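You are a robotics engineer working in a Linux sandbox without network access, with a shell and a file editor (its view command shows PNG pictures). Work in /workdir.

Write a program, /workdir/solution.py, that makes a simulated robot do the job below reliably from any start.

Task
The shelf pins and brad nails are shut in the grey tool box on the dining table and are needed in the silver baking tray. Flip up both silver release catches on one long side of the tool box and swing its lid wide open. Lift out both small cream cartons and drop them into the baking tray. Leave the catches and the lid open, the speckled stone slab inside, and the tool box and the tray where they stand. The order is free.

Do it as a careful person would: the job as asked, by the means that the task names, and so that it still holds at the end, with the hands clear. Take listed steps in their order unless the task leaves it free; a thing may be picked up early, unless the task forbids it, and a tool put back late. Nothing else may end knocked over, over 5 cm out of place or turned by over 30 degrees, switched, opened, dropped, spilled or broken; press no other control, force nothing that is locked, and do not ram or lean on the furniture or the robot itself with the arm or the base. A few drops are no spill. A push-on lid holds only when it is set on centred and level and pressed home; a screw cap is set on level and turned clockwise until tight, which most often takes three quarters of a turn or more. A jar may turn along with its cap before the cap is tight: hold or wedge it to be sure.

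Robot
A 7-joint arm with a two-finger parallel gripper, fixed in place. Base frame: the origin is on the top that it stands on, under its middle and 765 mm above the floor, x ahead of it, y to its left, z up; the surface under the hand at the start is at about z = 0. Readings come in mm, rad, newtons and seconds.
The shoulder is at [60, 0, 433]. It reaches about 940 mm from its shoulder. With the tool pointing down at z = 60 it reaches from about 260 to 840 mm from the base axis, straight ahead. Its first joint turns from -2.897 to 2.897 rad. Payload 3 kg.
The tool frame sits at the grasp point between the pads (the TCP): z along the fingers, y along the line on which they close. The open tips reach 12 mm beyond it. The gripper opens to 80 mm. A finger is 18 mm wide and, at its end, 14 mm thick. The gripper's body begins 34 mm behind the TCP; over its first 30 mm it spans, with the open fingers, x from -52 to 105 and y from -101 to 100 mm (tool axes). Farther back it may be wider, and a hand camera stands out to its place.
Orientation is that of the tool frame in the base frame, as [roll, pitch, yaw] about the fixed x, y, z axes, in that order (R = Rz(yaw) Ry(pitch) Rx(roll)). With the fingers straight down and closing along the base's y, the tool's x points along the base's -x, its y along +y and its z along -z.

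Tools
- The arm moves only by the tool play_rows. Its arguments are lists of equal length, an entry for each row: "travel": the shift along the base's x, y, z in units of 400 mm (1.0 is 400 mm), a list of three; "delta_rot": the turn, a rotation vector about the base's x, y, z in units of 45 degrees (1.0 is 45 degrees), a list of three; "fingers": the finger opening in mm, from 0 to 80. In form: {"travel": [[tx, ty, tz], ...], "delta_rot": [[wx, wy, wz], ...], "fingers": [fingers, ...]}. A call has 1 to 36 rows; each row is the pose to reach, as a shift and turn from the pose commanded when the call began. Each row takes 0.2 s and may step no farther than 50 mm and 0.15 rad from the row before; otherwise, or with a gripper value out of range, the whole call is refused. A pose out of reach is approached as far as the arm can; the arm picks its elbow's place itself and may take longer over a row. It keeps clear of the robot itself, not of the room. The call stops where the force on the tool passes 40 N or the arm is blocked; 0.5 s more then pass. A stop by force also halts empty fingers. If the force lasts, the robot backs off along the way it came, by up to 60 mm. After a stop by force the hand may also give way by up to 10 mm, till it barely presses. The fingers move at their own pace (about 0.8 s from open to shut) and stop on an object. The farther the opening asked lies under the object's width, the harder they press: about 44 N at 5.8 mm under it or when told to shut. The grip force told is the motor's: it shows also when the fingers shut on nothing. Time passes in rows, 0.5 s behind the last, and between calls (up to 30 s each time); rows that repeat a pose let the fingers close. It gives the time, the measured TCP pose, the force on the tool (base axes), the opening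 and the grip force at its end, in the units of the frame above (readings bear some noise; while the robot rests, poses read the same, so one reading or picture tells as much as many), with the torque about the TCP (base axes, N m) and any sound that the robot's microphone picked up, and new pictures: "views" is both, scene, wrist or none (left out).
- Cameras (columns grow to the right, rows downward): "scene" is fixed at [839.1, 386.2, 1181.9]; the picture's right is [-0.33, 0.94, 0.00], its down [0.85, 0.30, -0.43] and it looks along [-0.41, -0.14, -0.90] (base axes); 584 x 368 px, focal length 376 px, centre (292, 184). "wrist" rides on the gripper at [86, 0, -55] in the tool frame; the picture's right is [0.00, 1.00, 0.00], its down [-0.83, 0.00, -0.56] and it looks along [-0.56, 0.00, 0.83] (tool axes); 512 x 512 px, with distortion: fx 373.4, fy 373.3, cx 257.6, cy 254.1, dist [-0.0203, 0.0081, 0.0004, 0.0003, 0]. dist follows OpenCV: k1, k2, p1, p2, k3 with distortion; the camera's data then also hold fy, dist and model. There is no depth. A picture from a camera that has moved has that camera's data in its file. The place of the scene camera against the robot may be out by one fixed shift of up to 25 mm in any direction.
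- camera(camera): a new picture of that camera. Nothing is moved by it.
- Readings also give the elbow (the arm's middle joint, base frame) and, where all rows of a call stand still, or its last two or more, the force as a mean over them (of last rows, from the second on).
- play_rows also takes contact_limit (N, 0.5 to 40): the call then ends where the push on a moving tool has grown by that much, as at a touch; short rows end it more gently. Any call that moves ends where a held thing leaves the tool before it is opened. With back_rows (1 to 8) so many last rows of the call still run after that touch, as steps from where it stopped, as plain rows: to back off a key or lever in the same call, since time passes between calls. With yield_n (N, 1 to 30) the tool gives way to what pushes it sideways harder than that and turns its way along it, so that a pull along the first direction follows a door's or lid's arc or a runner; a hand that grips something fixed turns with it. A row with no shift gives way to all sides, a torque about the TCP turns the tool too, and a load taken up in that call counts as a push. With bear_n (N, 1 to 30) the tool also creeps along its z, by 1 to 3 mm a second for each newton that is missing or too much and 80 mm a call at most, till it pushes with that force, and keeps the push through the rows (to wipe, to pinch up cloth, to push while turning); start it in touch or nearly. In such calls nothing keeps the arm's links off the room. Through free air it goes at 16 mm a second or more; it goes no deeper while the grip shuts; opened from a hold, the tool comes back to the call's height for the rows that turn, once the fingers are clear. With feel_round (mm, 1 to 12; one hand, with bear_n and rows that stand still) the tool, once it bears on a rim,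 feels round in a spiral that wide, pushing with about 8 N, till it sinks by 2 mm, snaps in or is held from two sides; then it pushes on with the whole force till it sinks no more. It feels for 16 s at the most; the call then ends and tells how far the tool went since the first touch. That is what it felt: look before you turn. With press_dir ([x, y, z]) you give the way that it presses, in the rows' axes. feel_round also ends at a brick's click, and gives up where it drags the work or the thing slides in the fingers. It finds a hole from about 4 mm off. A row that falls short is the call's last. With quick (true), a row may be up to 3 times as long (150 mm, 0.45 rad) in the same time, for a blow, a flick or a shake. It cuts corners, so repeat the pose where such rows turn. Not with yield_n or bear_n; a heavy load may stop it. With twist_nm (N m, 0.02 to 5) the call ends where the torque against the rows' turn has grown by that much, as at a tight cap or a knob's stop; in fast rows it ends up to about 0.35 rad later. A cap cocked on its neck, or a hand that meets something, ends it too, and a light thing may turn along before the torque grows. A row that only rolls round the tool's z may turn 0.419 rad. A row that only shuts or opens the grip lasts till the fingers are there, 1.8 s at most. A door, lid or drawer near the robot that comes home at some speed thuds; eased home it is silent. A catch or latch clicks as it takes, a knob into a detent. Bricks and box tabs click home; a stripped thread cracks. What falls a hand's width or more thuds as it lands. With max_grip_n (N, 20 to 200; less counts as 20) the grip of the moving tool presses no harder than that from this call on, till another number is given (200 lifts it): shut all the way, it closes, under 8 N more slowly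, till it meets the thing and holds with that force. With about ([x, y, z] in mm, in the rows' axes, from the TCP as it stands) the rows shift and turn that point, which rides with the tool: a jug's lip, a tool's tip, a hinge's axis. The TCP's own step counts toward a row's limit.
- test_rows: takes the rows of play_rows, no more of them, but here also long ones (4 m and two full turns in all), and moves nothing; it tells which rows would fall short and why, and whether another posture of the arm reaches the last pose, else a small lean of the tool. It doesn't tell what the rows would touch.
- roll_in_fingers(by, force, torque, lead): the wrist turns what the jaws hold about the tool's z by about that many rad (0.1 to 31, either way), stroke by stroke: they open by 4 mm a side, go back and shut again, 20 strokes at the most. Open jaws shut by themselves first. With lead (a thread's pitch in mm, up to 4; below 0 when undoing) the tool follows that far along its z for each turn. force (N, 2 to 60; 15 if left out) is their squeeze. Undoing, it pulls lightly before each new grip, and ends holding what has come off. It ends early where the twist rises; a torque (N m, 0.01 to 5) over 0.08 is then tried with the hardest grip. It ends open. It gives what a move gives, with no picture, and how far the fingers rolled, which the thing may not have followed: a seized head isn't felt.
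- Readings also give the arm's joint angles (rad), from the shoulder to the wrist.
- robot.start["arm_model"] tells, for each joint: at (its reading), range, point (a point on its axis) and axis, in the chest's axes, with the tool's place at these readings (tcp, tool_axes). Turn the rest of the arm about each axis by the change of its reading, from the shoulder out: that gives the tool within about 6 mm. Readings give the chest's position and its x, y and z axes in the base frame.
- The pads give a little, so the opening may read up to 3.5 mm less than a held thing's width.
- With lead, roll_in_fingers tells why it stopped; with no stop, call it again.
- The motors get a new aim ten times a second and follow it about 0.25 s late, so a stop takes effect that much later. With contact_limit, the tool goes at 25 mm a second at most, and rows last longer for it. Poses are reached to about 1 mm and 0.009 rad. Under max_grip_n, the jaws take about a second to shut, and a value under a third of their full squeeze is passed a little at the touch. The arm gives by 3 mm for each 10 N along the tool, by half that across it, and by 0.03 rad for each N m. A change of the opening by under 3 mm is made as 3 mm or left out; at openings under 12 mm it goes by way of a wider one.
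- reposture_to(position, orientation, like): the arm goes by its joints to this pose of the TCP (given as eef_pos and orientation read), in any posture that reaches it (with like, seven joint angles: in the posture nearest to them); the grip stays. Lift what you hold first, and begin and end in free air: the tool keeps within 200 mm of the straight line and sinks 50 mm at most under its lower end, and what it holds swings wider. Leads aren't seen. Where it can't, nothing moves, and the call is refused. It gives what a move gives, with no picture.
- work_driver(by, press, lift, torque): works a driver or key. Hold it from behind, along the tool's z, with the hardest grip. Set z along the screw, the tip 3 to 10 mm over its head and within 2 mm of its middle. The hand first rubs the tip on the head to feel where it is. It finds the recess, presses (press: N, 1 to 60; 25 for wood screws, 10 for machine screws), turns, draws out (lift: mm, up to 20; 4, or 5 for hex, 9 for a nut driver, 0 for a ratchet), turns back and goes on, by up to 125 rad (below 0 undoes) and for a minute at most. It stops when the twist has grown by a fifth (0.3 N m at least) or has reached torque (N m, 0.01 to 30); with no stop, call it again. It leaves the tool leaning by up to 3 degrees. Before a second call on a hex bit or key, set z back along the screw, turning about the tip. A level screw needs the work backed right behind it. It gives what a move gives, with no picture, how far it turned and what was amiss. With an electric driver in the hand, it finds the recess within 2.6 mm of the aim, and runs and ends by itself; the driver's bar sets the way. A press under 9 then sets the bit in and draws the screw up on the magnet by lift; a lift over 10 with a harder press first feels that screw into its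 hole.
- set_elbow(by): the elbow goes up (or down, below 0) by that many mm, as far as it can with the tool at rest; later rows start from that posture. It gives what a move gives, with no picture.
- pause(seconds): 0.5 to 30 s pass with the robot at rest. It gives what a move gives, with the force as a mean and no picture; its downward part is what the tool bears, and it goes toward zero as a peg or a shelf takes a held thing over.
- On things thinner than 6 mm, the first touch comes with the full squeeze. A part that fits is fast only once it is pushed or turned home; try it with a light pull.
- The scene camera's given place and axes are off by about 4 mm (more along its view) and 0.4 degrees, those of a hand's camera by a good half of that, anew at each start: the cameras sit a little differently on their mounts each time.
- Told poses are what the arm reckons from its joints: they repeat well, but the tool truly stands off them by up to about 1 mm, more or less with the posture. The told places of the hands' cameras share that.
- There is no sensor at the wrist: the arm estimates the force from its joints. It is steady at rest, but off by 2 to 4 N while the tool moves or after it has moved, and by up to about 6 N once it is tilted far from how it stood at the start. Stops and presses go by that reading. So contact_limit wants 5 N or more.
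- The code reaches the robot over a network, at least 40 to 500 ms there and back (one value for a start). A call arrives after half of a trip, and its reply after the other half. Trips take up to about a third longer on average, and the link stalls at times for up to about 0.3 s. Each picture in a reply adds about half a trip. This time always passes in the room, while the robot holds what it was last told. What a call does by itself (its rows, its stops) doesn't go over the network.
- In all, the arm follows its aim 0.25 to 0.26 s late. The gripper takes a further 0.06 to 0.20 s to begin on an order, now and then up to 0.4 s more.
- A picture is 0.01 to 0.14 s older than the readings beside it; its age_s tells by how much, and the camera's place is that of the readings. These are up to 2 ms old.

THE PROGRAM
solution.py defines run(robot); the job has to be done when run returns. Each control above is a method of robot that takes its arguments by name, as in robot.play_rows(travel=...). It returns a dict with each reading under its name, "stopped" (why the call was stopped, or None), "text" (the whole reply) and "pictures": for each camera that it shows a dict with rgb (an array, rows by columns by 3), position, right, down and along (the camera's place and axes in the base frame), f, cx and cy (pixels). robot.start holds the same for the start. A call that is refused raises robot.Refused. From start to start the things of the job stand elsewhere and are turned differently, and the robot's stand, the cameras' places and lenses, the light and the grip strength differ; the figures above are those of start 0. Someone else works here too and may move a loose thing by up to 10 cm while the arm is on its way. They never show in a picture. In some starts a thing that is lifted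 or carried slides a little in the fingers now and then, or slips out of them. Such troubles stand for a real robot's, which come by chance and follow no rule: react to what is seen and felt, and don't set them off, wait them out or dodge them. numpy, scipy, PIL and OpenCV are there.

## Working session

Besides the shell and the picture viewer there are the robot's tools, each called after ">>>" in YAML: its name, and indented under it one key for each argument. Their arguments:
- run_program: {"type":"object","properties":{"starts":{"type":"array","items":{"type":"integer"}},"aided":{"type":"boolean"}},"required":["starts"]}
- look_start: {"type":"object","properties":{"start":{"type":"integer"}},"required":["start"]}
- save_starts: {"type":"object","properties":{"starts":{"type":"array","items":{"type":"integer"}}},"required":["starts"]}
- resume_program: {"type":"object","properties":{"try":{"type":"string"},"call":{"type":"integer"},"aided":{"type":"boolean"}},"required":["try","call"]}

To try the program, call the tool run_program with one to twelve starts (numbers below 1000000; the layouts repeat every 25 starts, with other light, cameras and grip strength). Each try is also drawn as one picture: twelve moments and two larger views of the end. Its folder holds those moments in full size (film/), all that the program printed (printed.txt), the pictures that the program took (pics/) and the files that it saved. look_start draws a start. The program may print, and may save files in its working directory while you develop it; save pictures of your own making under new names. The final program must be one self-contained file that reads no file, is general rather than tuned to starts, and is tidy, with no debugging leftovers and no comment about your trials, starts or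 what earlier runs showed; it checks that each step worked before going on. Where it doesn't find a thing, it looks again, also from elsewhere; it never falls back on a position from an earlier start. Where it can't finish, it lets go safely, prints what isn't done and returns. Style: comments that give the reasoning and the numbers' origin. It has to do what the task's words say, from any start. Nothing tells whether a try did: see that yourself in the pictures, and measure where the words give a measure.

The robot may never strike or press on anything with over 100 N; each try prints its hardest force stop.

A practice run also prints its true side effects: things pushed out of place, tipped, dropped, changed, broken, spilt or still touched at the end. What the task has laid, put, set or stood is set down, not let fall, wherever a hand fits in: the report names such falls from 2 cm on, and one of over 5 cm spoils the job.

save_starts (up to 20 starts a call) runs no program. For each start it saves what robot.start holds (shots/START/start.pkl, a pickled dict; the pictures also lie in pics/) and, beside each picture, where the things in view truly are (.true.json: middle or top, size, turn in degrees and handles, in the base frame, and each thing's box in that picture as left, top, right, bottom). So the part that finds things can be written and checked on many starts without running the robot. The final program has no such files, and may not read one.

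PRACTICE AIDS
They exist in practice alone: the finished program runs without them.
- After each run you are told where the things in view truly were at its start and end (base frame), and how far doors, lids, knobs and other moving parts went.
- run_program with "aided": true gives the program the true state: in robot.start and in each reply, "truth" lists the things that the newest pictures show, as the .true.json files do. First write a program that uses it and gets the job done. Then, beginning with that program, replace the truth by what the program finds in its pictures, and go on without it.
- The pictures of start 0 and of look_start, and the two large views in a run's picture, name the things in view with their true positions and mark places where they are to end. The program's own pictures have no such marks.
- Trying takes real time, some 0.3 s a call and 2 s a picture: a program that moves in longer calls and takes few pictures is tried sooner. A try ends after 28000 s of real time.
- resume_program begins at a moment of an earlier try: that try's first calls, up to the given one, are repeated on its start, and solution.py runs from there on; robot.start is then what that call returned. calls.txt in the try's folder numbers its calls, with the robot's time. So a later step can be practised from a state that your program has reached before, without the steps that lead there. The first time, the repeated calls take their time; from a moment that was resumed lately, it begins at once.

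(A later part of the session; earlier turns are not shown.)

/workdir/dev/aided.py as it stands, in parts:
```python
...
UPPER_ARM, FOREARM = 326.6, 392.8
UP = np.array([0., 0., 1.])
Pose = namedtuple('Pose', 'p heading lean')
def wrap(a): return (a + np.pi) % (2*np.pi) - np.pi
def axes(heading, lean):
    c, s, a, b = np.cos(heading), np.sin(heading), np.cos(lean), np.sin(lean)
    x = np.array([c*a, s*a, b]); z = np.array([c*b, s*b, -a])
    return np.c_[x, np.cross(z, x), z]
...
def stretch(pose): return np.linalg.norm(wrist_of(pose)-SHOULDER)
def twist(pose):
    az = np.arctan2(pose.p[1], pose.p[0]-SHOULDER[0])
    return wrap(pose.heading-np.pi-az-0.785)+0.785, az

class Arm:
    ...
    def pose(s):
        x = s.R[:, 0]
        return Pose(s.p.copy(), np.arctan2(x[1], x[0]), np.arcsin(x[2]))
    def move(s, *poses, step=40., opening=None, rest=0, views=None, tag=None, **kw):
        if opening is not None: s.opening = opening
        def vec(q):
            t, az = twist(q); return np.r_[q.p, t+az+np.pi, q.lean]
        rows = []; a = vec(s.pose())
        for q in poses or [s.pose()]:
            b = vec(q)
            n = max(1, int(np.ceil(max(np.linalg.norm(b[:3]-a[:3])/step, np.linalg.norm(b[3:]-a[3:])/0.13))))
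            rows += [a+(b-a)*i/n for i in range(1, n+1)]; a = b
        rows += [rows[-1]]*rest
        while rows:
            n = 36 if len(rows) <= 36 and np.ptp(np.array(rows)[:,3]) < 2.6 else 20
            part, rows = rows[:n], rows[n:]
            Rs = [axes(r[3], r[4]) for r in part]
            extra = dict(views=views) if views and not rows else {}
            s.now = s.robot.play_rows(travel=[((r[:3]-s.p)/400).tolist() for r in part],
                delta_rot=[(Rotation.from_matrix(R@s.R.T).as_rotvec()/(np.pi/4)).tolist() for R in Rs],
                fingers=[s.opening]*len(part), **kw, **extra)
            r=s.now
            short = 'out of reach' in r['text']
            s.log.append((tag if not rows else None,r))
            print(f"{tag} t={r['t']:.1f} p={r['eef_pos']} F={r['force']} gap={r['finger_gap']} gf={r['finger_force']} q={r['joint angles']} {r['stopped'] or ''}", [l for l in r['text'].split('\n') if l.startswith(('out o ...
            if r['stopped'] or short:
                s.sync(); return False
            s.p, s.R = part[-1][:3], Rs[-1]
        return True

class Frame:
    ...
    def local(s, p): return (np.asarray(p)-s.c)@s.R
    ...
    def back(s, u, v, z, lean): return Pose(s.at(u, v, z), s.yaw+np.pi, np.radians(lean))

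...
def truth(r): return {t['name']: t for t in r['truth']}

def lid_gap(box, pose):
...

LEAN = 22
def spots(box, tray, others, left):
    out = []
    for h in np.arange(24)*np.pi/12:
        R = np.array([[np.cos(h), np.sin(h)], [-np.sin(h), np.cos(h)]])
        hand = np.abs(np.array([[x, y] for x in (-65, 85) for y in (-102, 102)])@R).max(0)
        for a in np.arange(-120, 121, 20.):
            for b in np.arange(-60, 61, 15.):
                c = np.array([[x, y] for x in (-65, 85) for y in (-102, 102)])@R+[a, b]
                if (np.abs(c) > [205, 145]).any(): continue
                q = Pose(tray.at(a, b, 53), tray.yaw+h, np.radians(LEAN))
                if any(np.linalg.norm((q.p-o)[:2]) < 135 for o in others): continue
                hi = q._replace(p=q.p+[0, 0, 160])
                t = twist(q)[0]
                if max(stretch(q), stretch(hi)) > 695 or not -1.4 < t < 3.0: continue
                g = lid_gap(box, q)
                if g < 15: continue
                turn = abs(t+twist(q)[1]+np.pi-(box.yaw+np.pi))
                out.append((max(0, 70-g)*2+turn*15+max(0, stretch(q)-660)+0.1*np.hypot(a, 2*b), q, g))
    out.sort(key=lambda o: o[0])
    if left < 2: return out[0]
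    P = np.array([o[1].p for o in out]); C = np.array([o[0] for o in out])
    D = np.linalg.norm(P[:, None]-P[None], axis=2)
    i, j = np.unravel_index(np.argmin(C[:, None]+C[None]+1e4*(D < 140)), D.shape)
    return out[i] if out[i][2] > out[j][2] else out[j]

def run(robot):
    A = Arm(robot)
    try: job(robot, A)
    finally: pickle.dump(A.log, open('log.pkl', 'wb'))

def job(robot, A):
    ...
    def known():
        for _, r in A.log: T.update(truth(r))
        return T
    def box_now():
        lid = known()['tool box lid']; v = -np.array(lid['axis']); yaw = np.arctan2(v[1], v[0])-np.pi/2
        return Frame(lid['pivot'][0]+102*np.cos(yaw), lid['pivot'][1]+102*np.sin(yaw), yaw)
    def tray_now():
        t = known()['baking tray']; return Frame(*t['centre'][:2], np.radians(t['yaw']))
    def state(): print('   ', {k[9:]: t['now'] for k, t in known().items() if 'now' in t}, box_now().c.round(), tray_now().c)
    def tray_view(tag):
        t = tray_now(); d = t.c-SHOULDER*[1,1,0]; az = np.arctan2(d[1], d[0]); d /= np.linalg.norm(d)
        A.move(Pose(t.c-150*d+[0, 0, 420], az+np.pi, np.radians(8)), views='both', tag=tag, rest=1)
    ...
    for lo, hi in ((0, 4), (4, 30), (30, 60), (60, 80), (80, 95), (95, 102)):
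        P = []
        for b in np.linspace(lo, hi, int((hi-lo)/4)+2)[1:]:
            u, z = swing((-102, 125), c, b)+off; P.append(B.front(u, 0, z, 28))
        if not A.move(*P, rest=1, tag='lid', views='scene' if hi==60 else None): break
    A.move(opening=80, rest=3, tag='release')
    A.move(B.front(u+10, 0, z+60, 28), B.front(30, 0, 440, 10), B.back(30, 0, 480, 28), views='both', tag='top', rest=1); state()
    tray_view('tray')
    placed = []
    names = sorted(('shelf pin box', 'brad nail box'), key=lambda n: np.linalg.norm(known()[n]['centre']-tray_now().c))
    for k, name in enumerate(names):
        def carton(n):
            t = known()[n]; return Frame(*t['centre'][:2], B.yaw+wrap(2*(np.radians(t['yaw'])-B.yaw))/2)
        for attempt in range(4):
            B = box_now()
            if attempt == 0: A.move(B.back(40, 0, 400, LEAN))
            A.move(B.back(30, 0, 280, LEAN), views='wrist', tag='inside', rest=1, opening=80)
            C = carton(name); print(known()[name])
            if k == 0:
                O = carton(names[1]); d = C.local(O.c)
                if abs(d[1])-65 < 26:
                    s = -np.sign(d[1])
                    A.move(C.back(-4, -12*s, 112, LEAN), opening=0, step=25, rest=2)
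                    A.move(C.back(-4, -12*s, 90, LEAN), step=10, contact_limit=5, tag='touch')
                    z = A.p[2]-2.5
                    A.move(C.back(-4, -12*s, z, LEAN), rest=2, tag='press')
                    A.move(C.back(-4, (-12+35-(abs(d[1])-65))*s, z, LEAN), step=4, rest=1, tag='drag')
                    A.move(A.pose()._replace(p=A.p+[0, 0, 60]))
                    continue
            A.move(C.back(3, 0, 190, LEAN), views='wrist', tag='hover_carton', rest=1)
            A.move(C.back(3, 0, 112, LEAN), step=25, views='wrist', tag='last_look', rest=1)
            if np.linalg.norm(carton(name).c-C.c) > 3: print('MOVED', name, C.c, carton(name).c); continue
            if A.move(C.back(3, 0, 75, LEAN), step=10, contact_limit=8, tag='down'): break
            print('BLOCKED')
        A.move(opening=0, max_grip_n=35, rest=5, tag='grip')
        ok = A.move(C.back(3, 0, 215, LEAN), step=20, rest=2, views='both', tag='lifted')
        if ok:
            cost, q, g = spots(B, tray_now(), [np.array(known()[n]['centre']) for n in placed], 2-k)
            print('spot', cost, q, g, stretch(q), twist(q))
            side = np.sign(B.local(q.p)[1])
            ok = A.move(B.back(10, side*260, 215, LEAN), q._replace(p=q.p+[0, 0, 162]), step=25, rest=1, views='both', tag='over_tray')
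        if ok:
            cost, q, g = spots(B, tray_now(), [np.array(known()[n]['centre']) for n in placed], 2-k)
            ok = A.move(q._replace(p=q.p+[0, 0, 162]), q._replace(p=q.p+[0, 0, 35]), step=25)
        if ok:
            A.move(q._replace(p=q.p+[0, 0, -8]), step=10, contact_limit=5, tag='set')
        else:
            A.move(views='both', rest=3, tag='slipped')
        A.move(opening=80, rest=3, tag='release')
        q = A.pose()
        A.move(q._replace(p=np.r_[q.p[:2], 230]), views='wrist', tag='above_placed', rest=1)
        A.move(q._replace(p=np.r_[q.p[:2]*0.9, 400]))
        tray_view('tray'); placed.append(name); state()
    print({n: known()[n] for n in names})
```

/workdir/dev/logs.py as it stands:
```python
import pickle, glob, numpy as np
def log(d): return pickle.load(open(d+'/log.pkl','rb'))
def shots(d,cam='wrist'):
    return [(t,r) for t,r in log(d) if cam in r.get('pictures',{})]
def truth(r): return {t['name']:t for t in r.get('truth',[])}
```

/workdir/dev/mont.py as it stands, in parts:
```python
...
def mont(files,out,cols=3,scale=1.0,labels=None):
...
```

View /workdir/v/a.png

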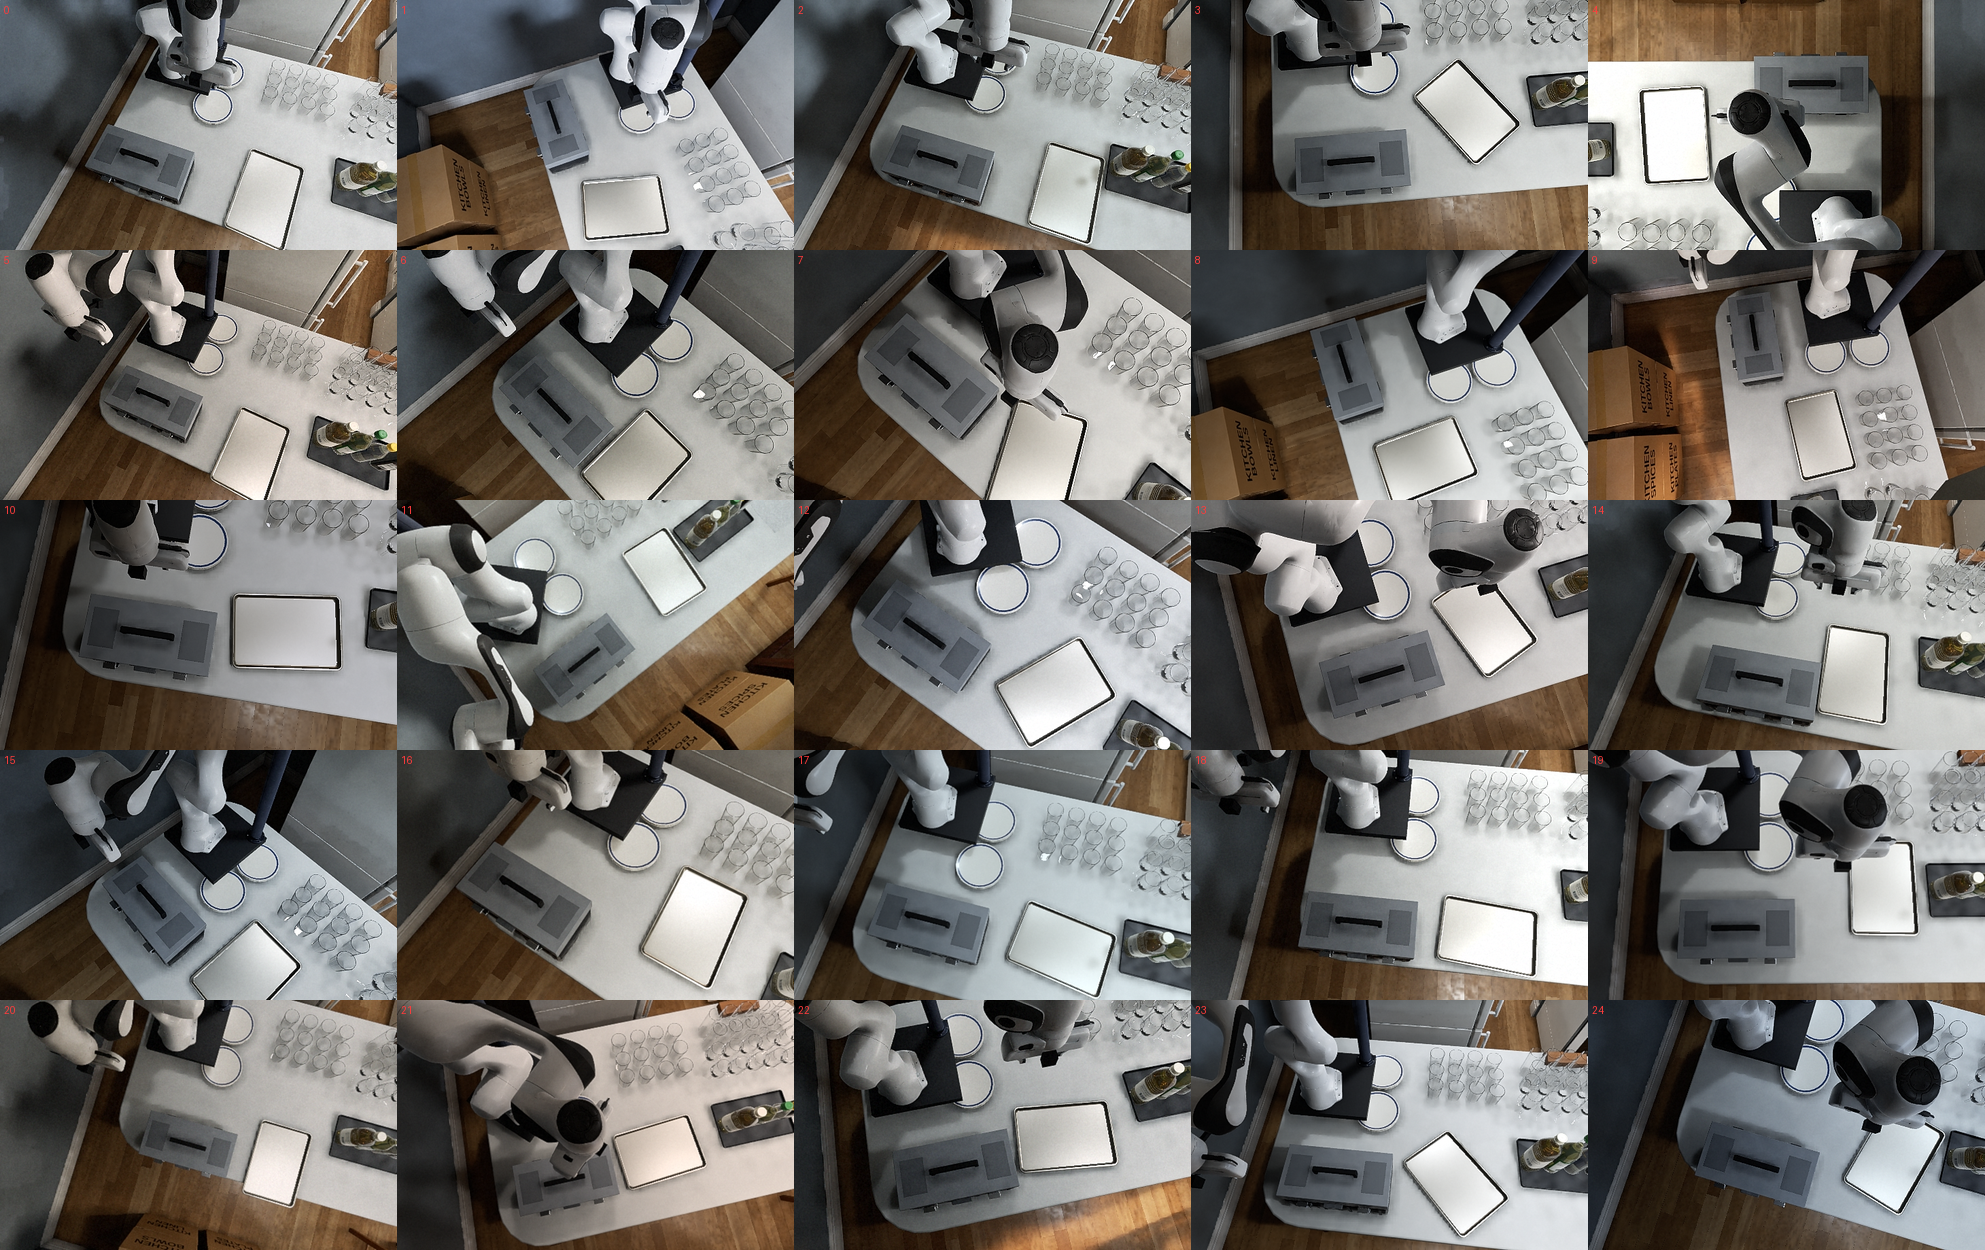

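```bash
cd /workdir/dev && python - <<'EOF'
src=open('aided.py').read()
head=src[:src.index("LEAN = 22")]
head=head.replace("""            print(f"{tag} t=""","""            if VERBOSE: print(f"{tag} t=""").replace("UP = np.array","VERBOSE = False\nUP = np.array")
mid=src[src.index("def run(robot):"):src.index("    placed = []")]
mid=mid.replace("def state(): print(","def state(): VERBOSE and print(")
plan='''
LEAN = 22
def spots(box, tray, others, left):
    out = []
    def want(have, least): return max(0, least-have)**2
    for h in np.arange(24)*np.pi/12:
        R = np.array([[np.cos(h), np.sin(h)], [-np.sin(h), np.cos(h)]])
        hand = np.abs(np.array([[x, y] for x in (-65, 85) for y in (-102, 102)])@R).max(0)
        foot = np.abs(np.array([[50, 33], [50, -33], [10, 54], [10, -54]])@R).max(0)
        for a in np.arange(-135, 136, 15.):
            for b in np.arange(-75, 76, 15.):
                rim = ([195, 135]-foot-np.abs([a, b])).min()
                if rim < 20: continue
                q = Pose(tray.at(a, b, 53), tray.yaw+h, np.radians(LEAN))
                apart = min([np.linalg.norm((q.p-o)[:2]) for o in others]+[999])
                t, az = twist(q); st = stretch(q)
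                if apart < 122 or st > 705 or not -1.4 < t < 3.0: continue
                g = lid_gap(box, q)
                if g < 15: continue
                over = ([195, 135]-hand-np.abs([a, b])).min()
                turn = abs(t+az-box.yaw)
                out.append((want(rim, 55)+want(g, 60)+want(apart, 145)+want(-st, -670)+want(over, 0)+100*turn, q, g))
    out.sort(key=lambda o: o[0])
    if left < 2: return out[0]
    out = out[:1500]
    P = np.array([o[1].p for o in out]); C = np.array([o[0] for o in out])
    D = np.linalg.norm(P[:, None]-P[None], axis=2)
    i, j = np.unravel_index(np.argmin(C[:, None]+C[None]+10*np.maximum(0, 145-D)**2), D.shape)
    return out[i] if out[i][2] > out[j][2] else out[j]

'''
tail='''    names = sorted(('shelf pin box', 'brad nail box'), key=lambda n: np.linalg.norm(known()[n]['centre']-tray_now().c))
    def brief(n):
        t = known()[n]; return (n[:4], B.local(t['centre']).round().tolist(), round(t['yaw']-np.degrees(B.yaw)), t['tilt'])
    def in_tray(n): return (np.abs(tray_now().local(known()[n]['centre'])[:2]) < [160, 100]).all()
    def carton(n):
        t = known()[n]; return Frame(*t['centre'][:2], B.yaw+wrap(2*(np.radians(t['yaw'])-B.yaw))/2)
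    for attempt in range(7):
        todo = [n for n in names if not in_tray(n)]
        if not todo: break
        name = todo[0]; B = box_now()
        l = B.local(known()[name]['centre'])
        if abs(l[1]) > 100 or known()[name]['tilt'] > 5 or abs(wrap(carton(name).yaw-B.yaw)) > 0.4:
            print('ODD', brief(name))
            A.move(Pose(np.r_[A.p[:2], 420], A.pose().heading, 0.3))
            for du in (-60, 60):
                A.move(B.back(l[0]+30+du, l[1], 400, LEAN), views='both', tag='odd', rest=1, opening=80)
            names.remove(name); continue
        if abs(B.local(A.p)[1]) > 150: A.move(B.back(40, 0, 400, LEAN))
        A.move(B.back(30, 0, 280, LEAN), views='wrist', tag='inside', rest=1, opening=80)
        C = carton(name)
        if len(todo) == 2:
            O = carton(todo[1]); d = C.local(O.c)
            if abs(d[1])-65 < 26:
                s = -np.sign(d[1]); print('DRAG', brief(name))
                A.move(C.back(-4, -12*s, 112, LEAN), opening=0, step=25, rest=2)
                A.move(C.back(-4, -12*s, 90, LEAN), step=10, contact_limit=5, tag='touch')
                z = A.p[2]-2.5
                A.move(C.back(-4, -12*s, z, LEAN), rest=2, tag='press')
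                A.move(C.back(-4, (-12+40-(abs(d[1])-65))*s, z, LEAN), step=4, rest=1, tag='drag')
                A.move(A.pose()._replace(p=A.p+[0, 0, 60]))
                continue
        du = np.clip(B.local(C.c)[0]+3, -18, 13)-B.local(C.c)[0]
        was = brief(name)
        A.move(C.back(du, 0, 190, LEAN), views='wrist', tag='hover_carton', rest=1)
        A.move(C.back(du, 0, 150, LEAN), views='wrist', tag='look150', rest=1)
        at = np.linalg.norm(carton(name).c-C.c) > 3
        A.move(C.back(du, 0, 112, LEAN), step=25, views='wrist', tag='last_look', rest=1)
        if np.linalg.norm(carton(name).c-C.c) > 3: print('MOVED', was, brief(name), 'by150' if at else ''); continue
        if not A.move(C.back(du, 0, 75, LEAN), step=10, contact_limit=8, tag='down'):
            print('BLOCKED', brief(name)); A.move(C.back(du, 0, 190, LEAN)); continue
        A.move(opening=0, max_grip_n=35, rest=5, tag='grip')
        t0 = A.now['t']
        ok = A.move(C.back(du, 0, 215, LEAN), step=20, rest=2, views='wrist', tag='lifted')
        done = [np.array(known()[n]['centre']) for n in names if n not in todo]
        if ok:
            cost, q, g = spots(B, tray_now(), done, len(todo))
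            side = np.sign(B.local(q.p)[1]); T0 = tray_now().c
            ok = A.move(B.back(10, side*290, 215, LEAN), q._replace(p=q.p+[0, 0, 162]), step=25, rest=1, views='both', tag='over_tray')
        if ok:
            ok = A.move(q._replace(p=q.p+[0, 0, 35]), step=25, rest=1, views='both', tag='low')
            if np.linalg.norm(T0-tray_now().c) > 3: print('TRAY MOVED', T0, tray_now().c)
        if ok:
            A.move(q._replace(p=q.p+[0, 0, -8]), step=10, contact_limit=5, tag='set')
        else:
            print('SLIP', name[:4], B.local(A.p).round(), round(A.now['t']-t0, 1), A.now['stopped'][:60])
            A.move(views='both', rest=3, tag='slipped'); print('  now', brief(name))
        A.move(opening=80, rest=3, tag='release')
        q = A.pose()
        A.move(q._replace(p=np.r_[q.p[:2], 230]), views='wrist', tag='above_placed', rest=1)
        if abs(B.local(A.p)[1]) > 150:
            A.move(q._replace(p=np.r_[q.p[:2]*0.9, 400])); tray_view('tray')
    print('end', [(in_tray(n)) for n in names], 'stops', [(t, r['stopped'][:25]) for t, r in A.log if r['stopped'] and t not in ('set', 'touch')])
'''
open('aided2.py','w').write(head+plan+mid+tail)
EOF
cp aided2.py ../solution.py; python -m py_compile ../solution.py
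```

```text
(no output)
```

>>> run_program:
  starts: [4,5,7,8,9,10,11,12]
  aided: true

```text
start 4: the program ran to its end; ended at 141 s after 65 calls; force stops 0; side effects: none; picture: runs/010_start4/film.png
truly, at the start (base frame, mm): tool box left catch middle [653.0, -11.0, 115.0], turned to 0.0 degrees (shut 0.0, open 100.0); tool box right catch middle [653.0, 213.0, 115.0], turned to 0.0 degrees (shut 0.0, open 100.0); tool box lid middle [542.0, 101.0, 170.0], turned to -0.0 degrees (shut 0.0, open 105.0); baking tray middle [357.0, 641.0, 9.0], turned -177.0 degrees
truly, at the end (base frame, mm): tool box left catch middle [666.0, -12.0, 78.0], turned to 100.0 degrees (shut 0.0, open 100.0); tool box right catch middle [666.0, 212.0, 78.0], turned to 100.0 degrees (shut 0.0, open 100.0); tool box lid middle [368.0, 101.0, 213.0], turned to 105.0 degrees (shut 0.0, open 105.0); shelf pin box middle [262.0, 666.0, 34.0], turned 3.0 degrees; baking tray middle [357.0, 641.0, 9.0], turned -177.0 degrees; brad nail box middle [400.0, 629.0, 34.0], turned -12.0 degrees
truly, parts that move: tool box left catch turns from 0 (shut) to 100 (open) degrees: 0 at the start, 0 to 100 on the way, 100 at the end; tool box right catch turns from 0 (shut) to 100 (open) degrees: 0 at the start, 0 to 100 on the way, 100 at the end; tool box lid turns from 0 (shut) to 105 (open) degrees: -0 at the start, -0 to 105 on the way, 105 at the end
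end [np.True_, np.True_] stops []

start 5: the program ran to its end; ended at 160 s after 76 calls; force stops 0; side effects: none; picture: runs/010_start5/film.png
truly, at the start (base frame, mm): tool box left catch middle [549.0, 38.0, 115.0], turned to 0.0 degrees (shut 0.0, open 100.0); tool box right catch middle [549.0, 262.0, 115.0], turned to 0.0 degrees (shut 0.0, open 100.0); tool box lid middle [438.0, 150.0, 170.0], turned to -0.0 degrees (shut 0.0, open 105.0); baking tray middle [445.0, 648.0, 9.0], turned -3.0 degrees
truly, at the end (base frame, mm): tool box left catch middle [562.0, 38.0, 78.0], turned to 100.0 degrees (shut 0.0, open 100.0); tool box right catch middle [562.0, 262.0, 78.0], turned to 100.0 degrees (shut 0.0, open 100.0); tool box lid middle [263.0, 150.0, 213.0], turned to 105.0 degrees (shut 0.0, open 105.0); shelf pin box middle [345.0, 682.0, 34.0], turned 177.0 degrees; baking tray middle [445.0, 648.0, 9.0], turned -3.0 degrees; brad nail box middle [456.0, 618.0, 34.0], turned -18.0 degrees
truly, parts that move: tool box left catch turns from 0 (shut) to 100 (open) degrees: 0 at the start, 0 to 100 on the way, 100 at the end; tool box right catch turns from 0 (shut) to 100 (open) degrees: 0 at the start, 0 to 100 on the way, 100 at the end; tool box lid turns from 0 (shut) to 105 (open) degrees: -0 at the start, -0 to 105 on the way, 105 at the end
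MOVED ('shel', [-1.0, 70.0, 54.0], 0, 0) ('shel', [-4.0, 7.0, 54.0], 5, 0) by150
DRAG ('shel', [-4.0, 7.0, 54.0], 5, 0)
end [np.True_, np.True_] stops []

start 7: the program ran to its end; ended at 183 s after 85 calls; force stops 0; side effects: none; picture: runs/010_start7/film.png
truly, at the start (base frame, mm): tool box left catch middle [523.0, 38.0, 115.0], turned to 0.0 degrees (shut 0.0, open 100.0); tool box right catch middle [523.0, 262.0, 115.0], turned to 0.0 degrees (shut 0.0, open 100.0); tool box lid middle [412.0, 150.0, 170.0], turned to -0.0 degrees (shut 0.0, open 105.0); baking tray middle [393.0, 594.0, 9.0], turned 22.0 degrees
truly, at the end (base frame, mm): tool box left catch middle [536.0, 38.0, 78.0], turned to 100.0 degrees (shut 0.0, open 100.0); tool box right catch middle [536.0, 262.0, 78.0], turned to 100.0 degrees (shut 0.0, open 100.0); tool box lid middle [237.0, 150.0, 213.0], turned to 105.0 degrees (shut 0.0, open 105.0); shelf pin box middle [305.0, 571.0, 34.0], turned 112.0 degrees; baking tray middle [393.0, 594.0, 9.0], turned 22.0 degrees; brad nail box middle [451.0, 604.0, 34.0], turned -23.0 degrees
truly, parts that move: tool box left catch turns from 0 (shut) to 100 (open) degrees: 0 at the start, 0 to 100 on the way, 100 at the end; tool box right catch turns from 0 (shut) to 100 (open) degrees: 0 at the start, 0 to 100 on the way, 100 at the end; tool box lid turns from 0 (shut) to 105 (open) degrees: -0 at the start, -0 to 105 on the way, 105 at the end
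SLIP brad [  3. -70. 178.] 1.7 stopped in row 6: the held thing left the tool; the commande
  now ('brad', [6.0, -66.0, 54.0], 5, 0)
SLIP brad [  8. -66. 147.] 1.5 stopped in row 5: the held thing left the tool; the commande
  now ('brad', [8.0, -68.0, 54.0], 7, 0)
end [np.True_, np.True_] stops [('lifted', 'stopped in row 6: the hel'), ('lifted', 'stopped in row 5: the hel')]

start 8: the program ran to its end; ended at 150 s after 69 calls; force stops 0; side effects: none; picture: runs/010_start8/film.png
truly, at the start (base frame, mm): tool box left catch middle [603.0, -24.0, 115.0], turned to 0.0 degrees (shut 0.0, open 100.0); tool box right catch middle [603.0, 200.0, 115.0], turned to 0.0 degrees (shut 0.0, open 100.0); tool box lid middle [492.0, 88.0, 170.0], turned to -0.0 degrees (shut 0.0, open 105.0); baking tray middle [296.0, 539.0, 9.0], turned 1.0 degrees
truly, at the end (base frame, mm): tool box left catch middle [616.0, -24.0, 78.0], turned to 100.0 degrees (shut 0.0, open 100.0); tool box right catch middle [616.0, 200.0, 78.0], turned to 100.0 degrees (shut 0.0, open 100.0); tool box lid middle [317.0, 88.0, 213.0], turned to 105.0 degrees (shut 0.0, open 105.0); shelf pin box middle [203.0, 552.0, 34.0], turned 1.0 degrees; baking tray middle [296.0, 539.0, 9.0], turned 1.0 degrees; brad nail box middle [353.0, 555.0, 34.0], turned 1.0 degrees
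truly, parts that move: tool box left catch turns from 0 (shut) to 100 (open) degrees: 0 at the start, 0 to 100 on the way, 100 at the end; tool box right catch turns from 0 (shut) to 100 (open) degrees: 0 at the start, 0 to 100 on the way, 100 at the end; tool box lid turns from 0 (shut) to 105 (open) degrees: -0 at the start, -0 to 105 on the way, 105 at the end
MOVED ('brad', [-1.0, -70.0, 54.0], 0, 0) ('brad', [2.0, 2.0, 54.0], -1, 0) by150
end [np.True_, np.True_] stops []

start 9: the program ran to its end; ended at 164 s after 75 calls; force stops 0; side effects: none; picture: runs/010_start9/film.png
truly, at the start (base frame, mm): tool box left catch middle [510.0, 38.0, 115.0], turned to 0.0 degrees (shut 0.0, open 100.0); tool box right catch middle [510.0, 262.0, 115.0], turned to 0.0 degrees (shut 0.0, open 100.0); tool box lid middle [399.0, 150.0, 170.0], turned to -0.0 degrees (shut 0.0, open 105.0); baking tray middle [170.0, 635.0, 9.0], turned -87.0 degrees
truly, at the end (base frame, mm): tool box left catch middle [523.0, 38.0, 78.0], turned to 100.0 degrees (shut 0.0, open 100.0); tool box right catch middle [523.0, 262.0, 78.0], turned to 100.0 degrees (shut 0.0, open 100.0); tool box lid middle [224.0, 150.0, 213.0], turned to 105.0 degrees (shut 0.0, open 105.0); shelf pin box middle [148.0, 709.0, 34.0], turned 3.0 degrees; baking tray middle [170.0, 635.0, 9.0], turned -87.0 degrees; brad nail box middle [186.0, 574.0, 34.0], turned 33.0 degrees; tumbler middle [-61.0, 510.0, 48.0], turned -89.0 degrees
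truly, parts that move: tool box left catch turns from 0 (shut) to 100 (open) degrees: 0 at the start, 0 to 100 on the way, 100 at the end; tool box right catch turns from 0 (shut) to 100 (open) degrees: 0 at the start, 0 to 100 on the way, 100 at the end; tool box lid turns from 0 (shut) to 105 (open) degrees: -0 at the start, -0 to 105 on the way, 105 at the end
MOVED ('shel', [-1.0, 70.0, 54.0], 0, 0) ('shel', [-18.0, 5.0, 54.0], 5, 0) 
DRAG ('shel', [-18.0, 5.0, 54.0], 5, 0)
end [np.True_, np.True_] stops []

start 10: the program ran to its end; ended at 161 s after 70 calls; force stops 0; side effects: none; picture: runs/010_start10/film.png
truly, at the start (base frame, mm): tool box left catch middle [608.0, 38.0, 115.0], turned to 0.0 degrees (shut 0.0, open 100.0); tool box right catch middle [608.0, 262.0, 115.0], turned to 0.0 degrees (shut 0.0, open 100.0); tool box lid middle [497.0, 150.0, 170.0], turned to -0.0 degrees (shut 0.0, open 105.0); baking tray middle [395.0, 607.0, 9.0], turned -83.0 degrees; tool box middle [495.0, 150.0, 62.0], turned 90.0 degrees
truly, at the end (base frame, mm): tool box left catch middle [621.0, 37.0, 78.0], turned to 100.0 degrees (shut 0.0, open 100.0); tool box right catch middle [621.0, 261.0, 78.0], turned to 100.0 degrees (shut 0.0, open 100.0); tool box lid middle [322.0, 150.0, 213.0], turned to 105.0 degrees (shut 0.0, open 105.0); shelf pin box middle [375.0, 678.0, 34.0], turned 172.0 degrees; baking tray middle [395.0, 607.0, 9.0], turned -83.0 degrees; brad nail box middle [375.0, 525.0, 34.0], turned 97.0 degrees
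truly, parts that move: tool box left catch turns from 0 (shut) to 100 (open) degrees: 0 at the start, 0 to 100 on the way, 100 at the end; tool box right catch turns from 0 (shut) to 100 (open) degrees: 0 at the start, 0 to 100 on the way, 100 at the end; tool box lid turns from 0 (shut) to 105 (open) degrees: -0 at the start, -0 to 105 on the way, 105 at the end
MOVED ('shel', [1.0, 69.0, 54.0], 0, 0) ('shel', [-21.0, 48.0, 54.0], 0, 0) 
end [np.True_, np.True_] stops []

start 11: the program ran to its end; ended at 139 s after 65 calls; force stops 0; side effects: none; picture: runs/010_start11/film.png
truly, at the start (base frame, mm): tool box left catch middle [377.0, -323.0, 115.0], turned to 0.0 degrees (shut 0.0, open 100.0); tool box right catch middle [535.0, -165.0, 115.0], turned to 0.0 degrees (shut 0.0, open 100.0); tool box lid middle [378.0, -165.0, 170.0], turned to -0.0 degrees (shut 0.0, open 105.0); baking tray middle [712.0, 310.0, 9.0], turned -50.0 degrees
truly, at the end (base frame, mm): tool box left catch middle [386.0, -333.0, 78.0], turned to 100.0 degrees (shut 0.0, open 100.0); tool box right catch middle [544.0, -174.0, 78.0], turned to 100.0 degrees (shut 0.0, open 100.0); tool box lid middle [254.0, -42.0, 213.0], turned to 105.0 degrees (shut 0.0, open 105.0); shelf pin box middle [640.0, 370.0, 34.0], turned -35.0 degrees; baking tray middle [712.0, 310.0, 9.0], turned -50.0 degrees; brad nail box middle [726.0, 247.0, 34.0], turned -50.0 degrees; lid middle [839.0, 485.0, 271.0], turned -124.0 degrees
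truly, parts that move: tool box left catch turns from 0 (shut) to 100 (open) degrees: 0 at the start, 0 to 100 on the way, 100 at the end; tool box right catch turns from 0 (shut) to 100 (open) degrees: 0 at the start, 0 to 100 on the way, 100 at the end; tool box lid turns from 0 (shut) to 105 (open) degrees: -0 at the start, -0 to 105 on the way, 105 at the end
end [np.True_, np.True_] stops []

start 12: the program ran to its end; ended at 144 s after 65 calls; force stops 0; side effects: none; picture: runs/010_start12/film.png
truly, at the start (base frame, mm): tool box left catch middle [381.0, -327.0, 115.0], turned to 0.0 degrees (shut 0.0, open 100.0); tool box right catch middle [540.0, -169.0, 115.0], turned to 0.0 degrees (shut 0.0, open 100.0); tool box lid middle [382.0, -170.0, 170.0], turned to -0.0 degrees (shut 0.0, open 105.0); baking tray middle [650.0, 251.0, 9.0], turned 109.0 degrees
truly, at the end (base frame, mm): tool box left catch middle [390.0, -337.0, 78.0], turned to 100.0 degrees (shut 0.0, open 100.0); tool box right catch middle [548.0, -179.0, 78.0], turned to 100.0 degrees (shut 0.0, open 100.0); tool box lid middle [258.0, -46.0, 213.0], turned to 105.0 degrees (shut 0.0, open 105.0); shelf pin box middle [624.0, 323.0, 34.0], turned -41.0 degrees; baking tray middle [650.0, 251.0, 9.0], turned 109.0 degrees; brad nail box middle [686.0, 188.0, 34.0], turned -56.0 degrees
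truly, parts that move: tool box left catch turns from 0 (shut) to 100 (open) degrees: 0 at the start, 0 to 100 on the way, 100 at the end; tool box right catch turns from 0 (shut) to 100 (open) degrees: 0 at the start, 0 to 100 on the way, 100 at the end; tool box lid turns from 0 (shut) to 105 (open) degrees: -0 at the start, -0 to 105 on the way, 105 at the end
end [np.True_, np.True_] stops []
```

```bash
cd /workdir/dev && python -c "
from logs import *; from mont import mont
ims=[];labs=[]
for s in (4,5,7,9,11):
    S=shots(f'../runs/010_start{s}')
    for tag in ('tray','over_tray','above_placed'):
        r=[r for t,r in S if t==tag][-1]
        ims.append(r['pictures']['wrist']['rgb']);labs.append(f'{s} {tag}')
ims=[ims[i*3+j] for j in range(3) for i in range(5)];labs=[labs[i*3+j] for j in range(3) for i in range(5)]
mont(ims,'../v/a.png',5,0.75,labs)
"
```

```text
(no output)
```

View /workdir/v/a.png

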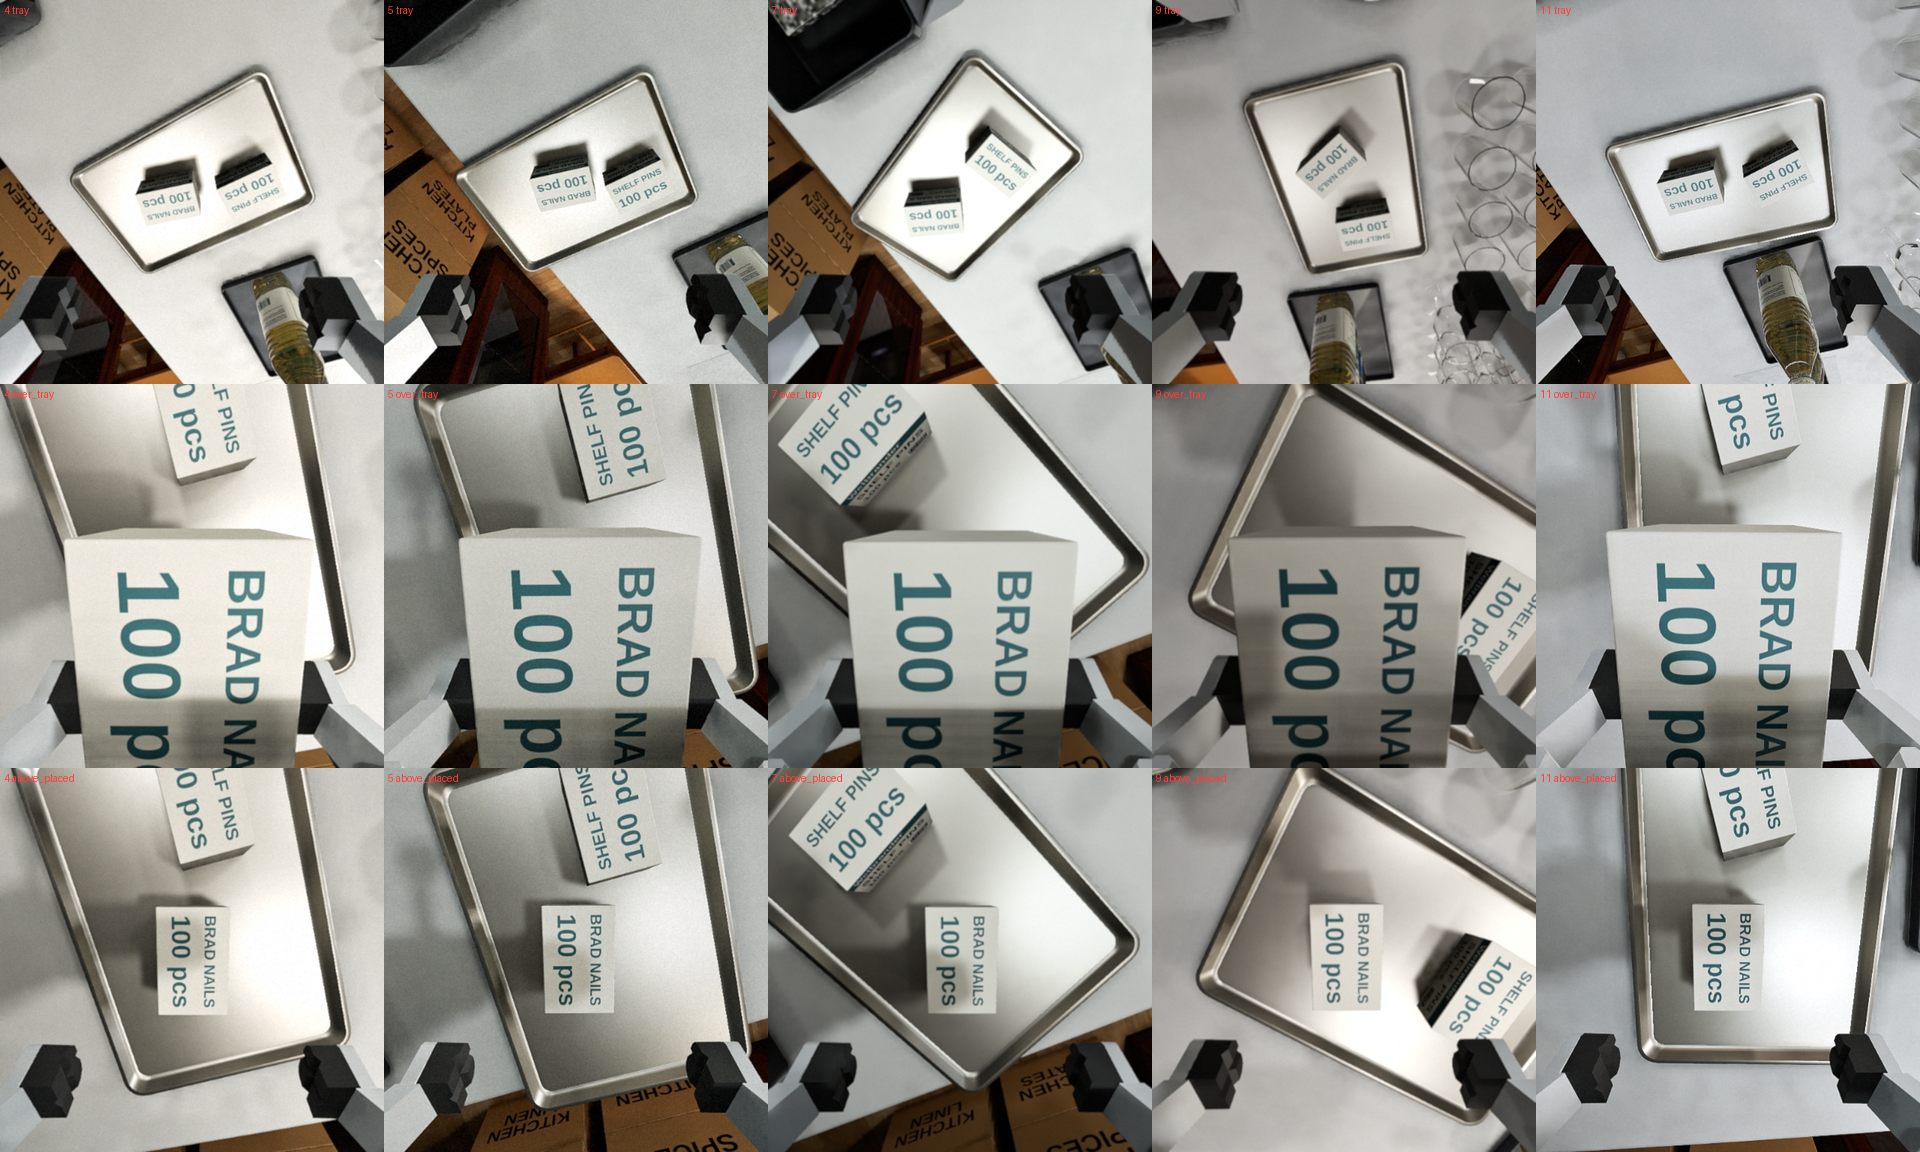

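```bash
cd /workdir/dev && cat > see.py <<'EOF'
from collections import namedtuple
import cv2
import numpy as np
from scipy.optimize import least_squares
from scipy.spatial.transform import Rotation

class Frame:
    def __init__(s, x, y, yaw, z=0.):
        s.origin = np.array([x, y, z], float); s.yaw = yaw
        s.axes = Rotation.from_euler('z', yaw).as_matrix()
    def at(s, *p): return s.origin + np.asarray(p[0] if len(p) == 1 else p, float)@s.axes.T
    def local(s, p): return (np.asarray(p)-s.origin)@s.axes

class View:
    def __init__(s, picture):
        s.rgb = cv2.GaussianBlur(picture['rgb'].astype(np.float32), (0, 0), 0.7)
        s.shade = np.log(s.rgb.mean(axis=2)+20)
        s.origin = np.array(picture['position'], float)
        s.axes = np.array([picture[k] for k in ('right', 'down', 'along')], float).T
        s.focal = np.array([picture['f'], picture.get('fy', picture['f'])])
        s.centre = np.array([picture['cx'], picture['cy']])
        s.dist = picture.get('dist', np.zeros(5))
    def project(s, points, mount=np.zeros(6)):
        p = (points-s.origin)@s.axes
        p = p-mount[:3]-np.cross(mount[3:], p)
        xy = p[..., :2]/np.maximum(p[..., 2:], 1.0)
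        xy = xy.clip(-2, 2)
        k1, k2, p1, p2, k3 = s.dist
        r2 = (xy**2).sum(axis=-1, keepdims=True)
        xy = xy*(1+r2*(k1+r2*(k2+r2*k3))+2*(xy@[p2, p1])[..., None])+r2*[p2, p1]
        return xy*s.focal+s.centre

def sample(layer, pixels):
    flat = pixels.reshape(-1, pixels.shape[-2], 2).astype(np.float32)
    out = cv2.remap(layer, flat, None, cv2.INTER_LINEAR, borderValue=[np.nan]*4)
    return out.reshape(pixels.shape[:-1]+layer.shape[2:])
EOF
cat > t1.py <<'EOF'
from see import *; from logs import *; from mont import mont
import glob
def box_of(T):
    lid=T['tool box lid']; v=-np.array(lid['axis']); yaw=np.arctan2(v[1],v[0])-np.pi/2
    return Frame(lid['pivot'][0]+102*np.cos(yaw), lid['pivot'][1]+102*np.sin(yaw), yaw)
RUNS=sorted(d[:-8] for d in glob.glob('../runs/0*/log.pkl') if int(d.split('/')[2][:3])>=8)
def known(L,upto=None):
    T={}
    for t,r in L:
        T.update(truth(r))
        if r is upto: break
    return T
def draw(view,pic,segs,scale=2,g=0.6):
    im=(255*(pic['rgb']/255.)**g).astype(np.uint8); im=cv2.resize(im,None,fx=scale,fy=scale,interpolation=cv2.INTER_CUBIC)
    for a,b in segs:
        P=view.project(np.linspace(a,b,max(3,int(np.linalg.norm(np.array(a)-b)/6))))
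        for p in P: cv2.circle(im,tuple(((p+.5)*scale-.5).round().astype(int).tolist()),1,(255,0,0),-1)
    return im
def rect(hu,hv,z,u=0,v=0):
    c=[(u+hu,v+hv,z),(u-hu,v+hv,z),(u-hu,v-hv,z),(u+hu,v-hv,z)]; return [(c[i],c[(i+1)%4]) for i in range(4)]
if __name__=='__main__':
    L=log('../runs/010_start7'); ims=[]
    segs=rect(98.5,198,180)+rect(59,39,183,v=139)+rect(59,39,183,v=-139)+rect(10,79,220)+[((99,-198,125),(99,198,125))]+rect(8.5,35,138,u=107.5)+rect(8.5,20,139,u=112,v=112)+rect(8.5,20,139,u=112,v=-112)
    for tag in ('top','front'):
        r=[r for t,r in L if t==tag and r.get('pictures')][0]; B=box_of(known(L,r)); p=r['pictures']['wrist']
        ims.append(draw(View(p),p,[(B.at(a),B.at(b)) for a,b in segs]))
    mont(ims,'../v/a.png',2,1)
EOF
python t1.py
```

```text
(no output)
```

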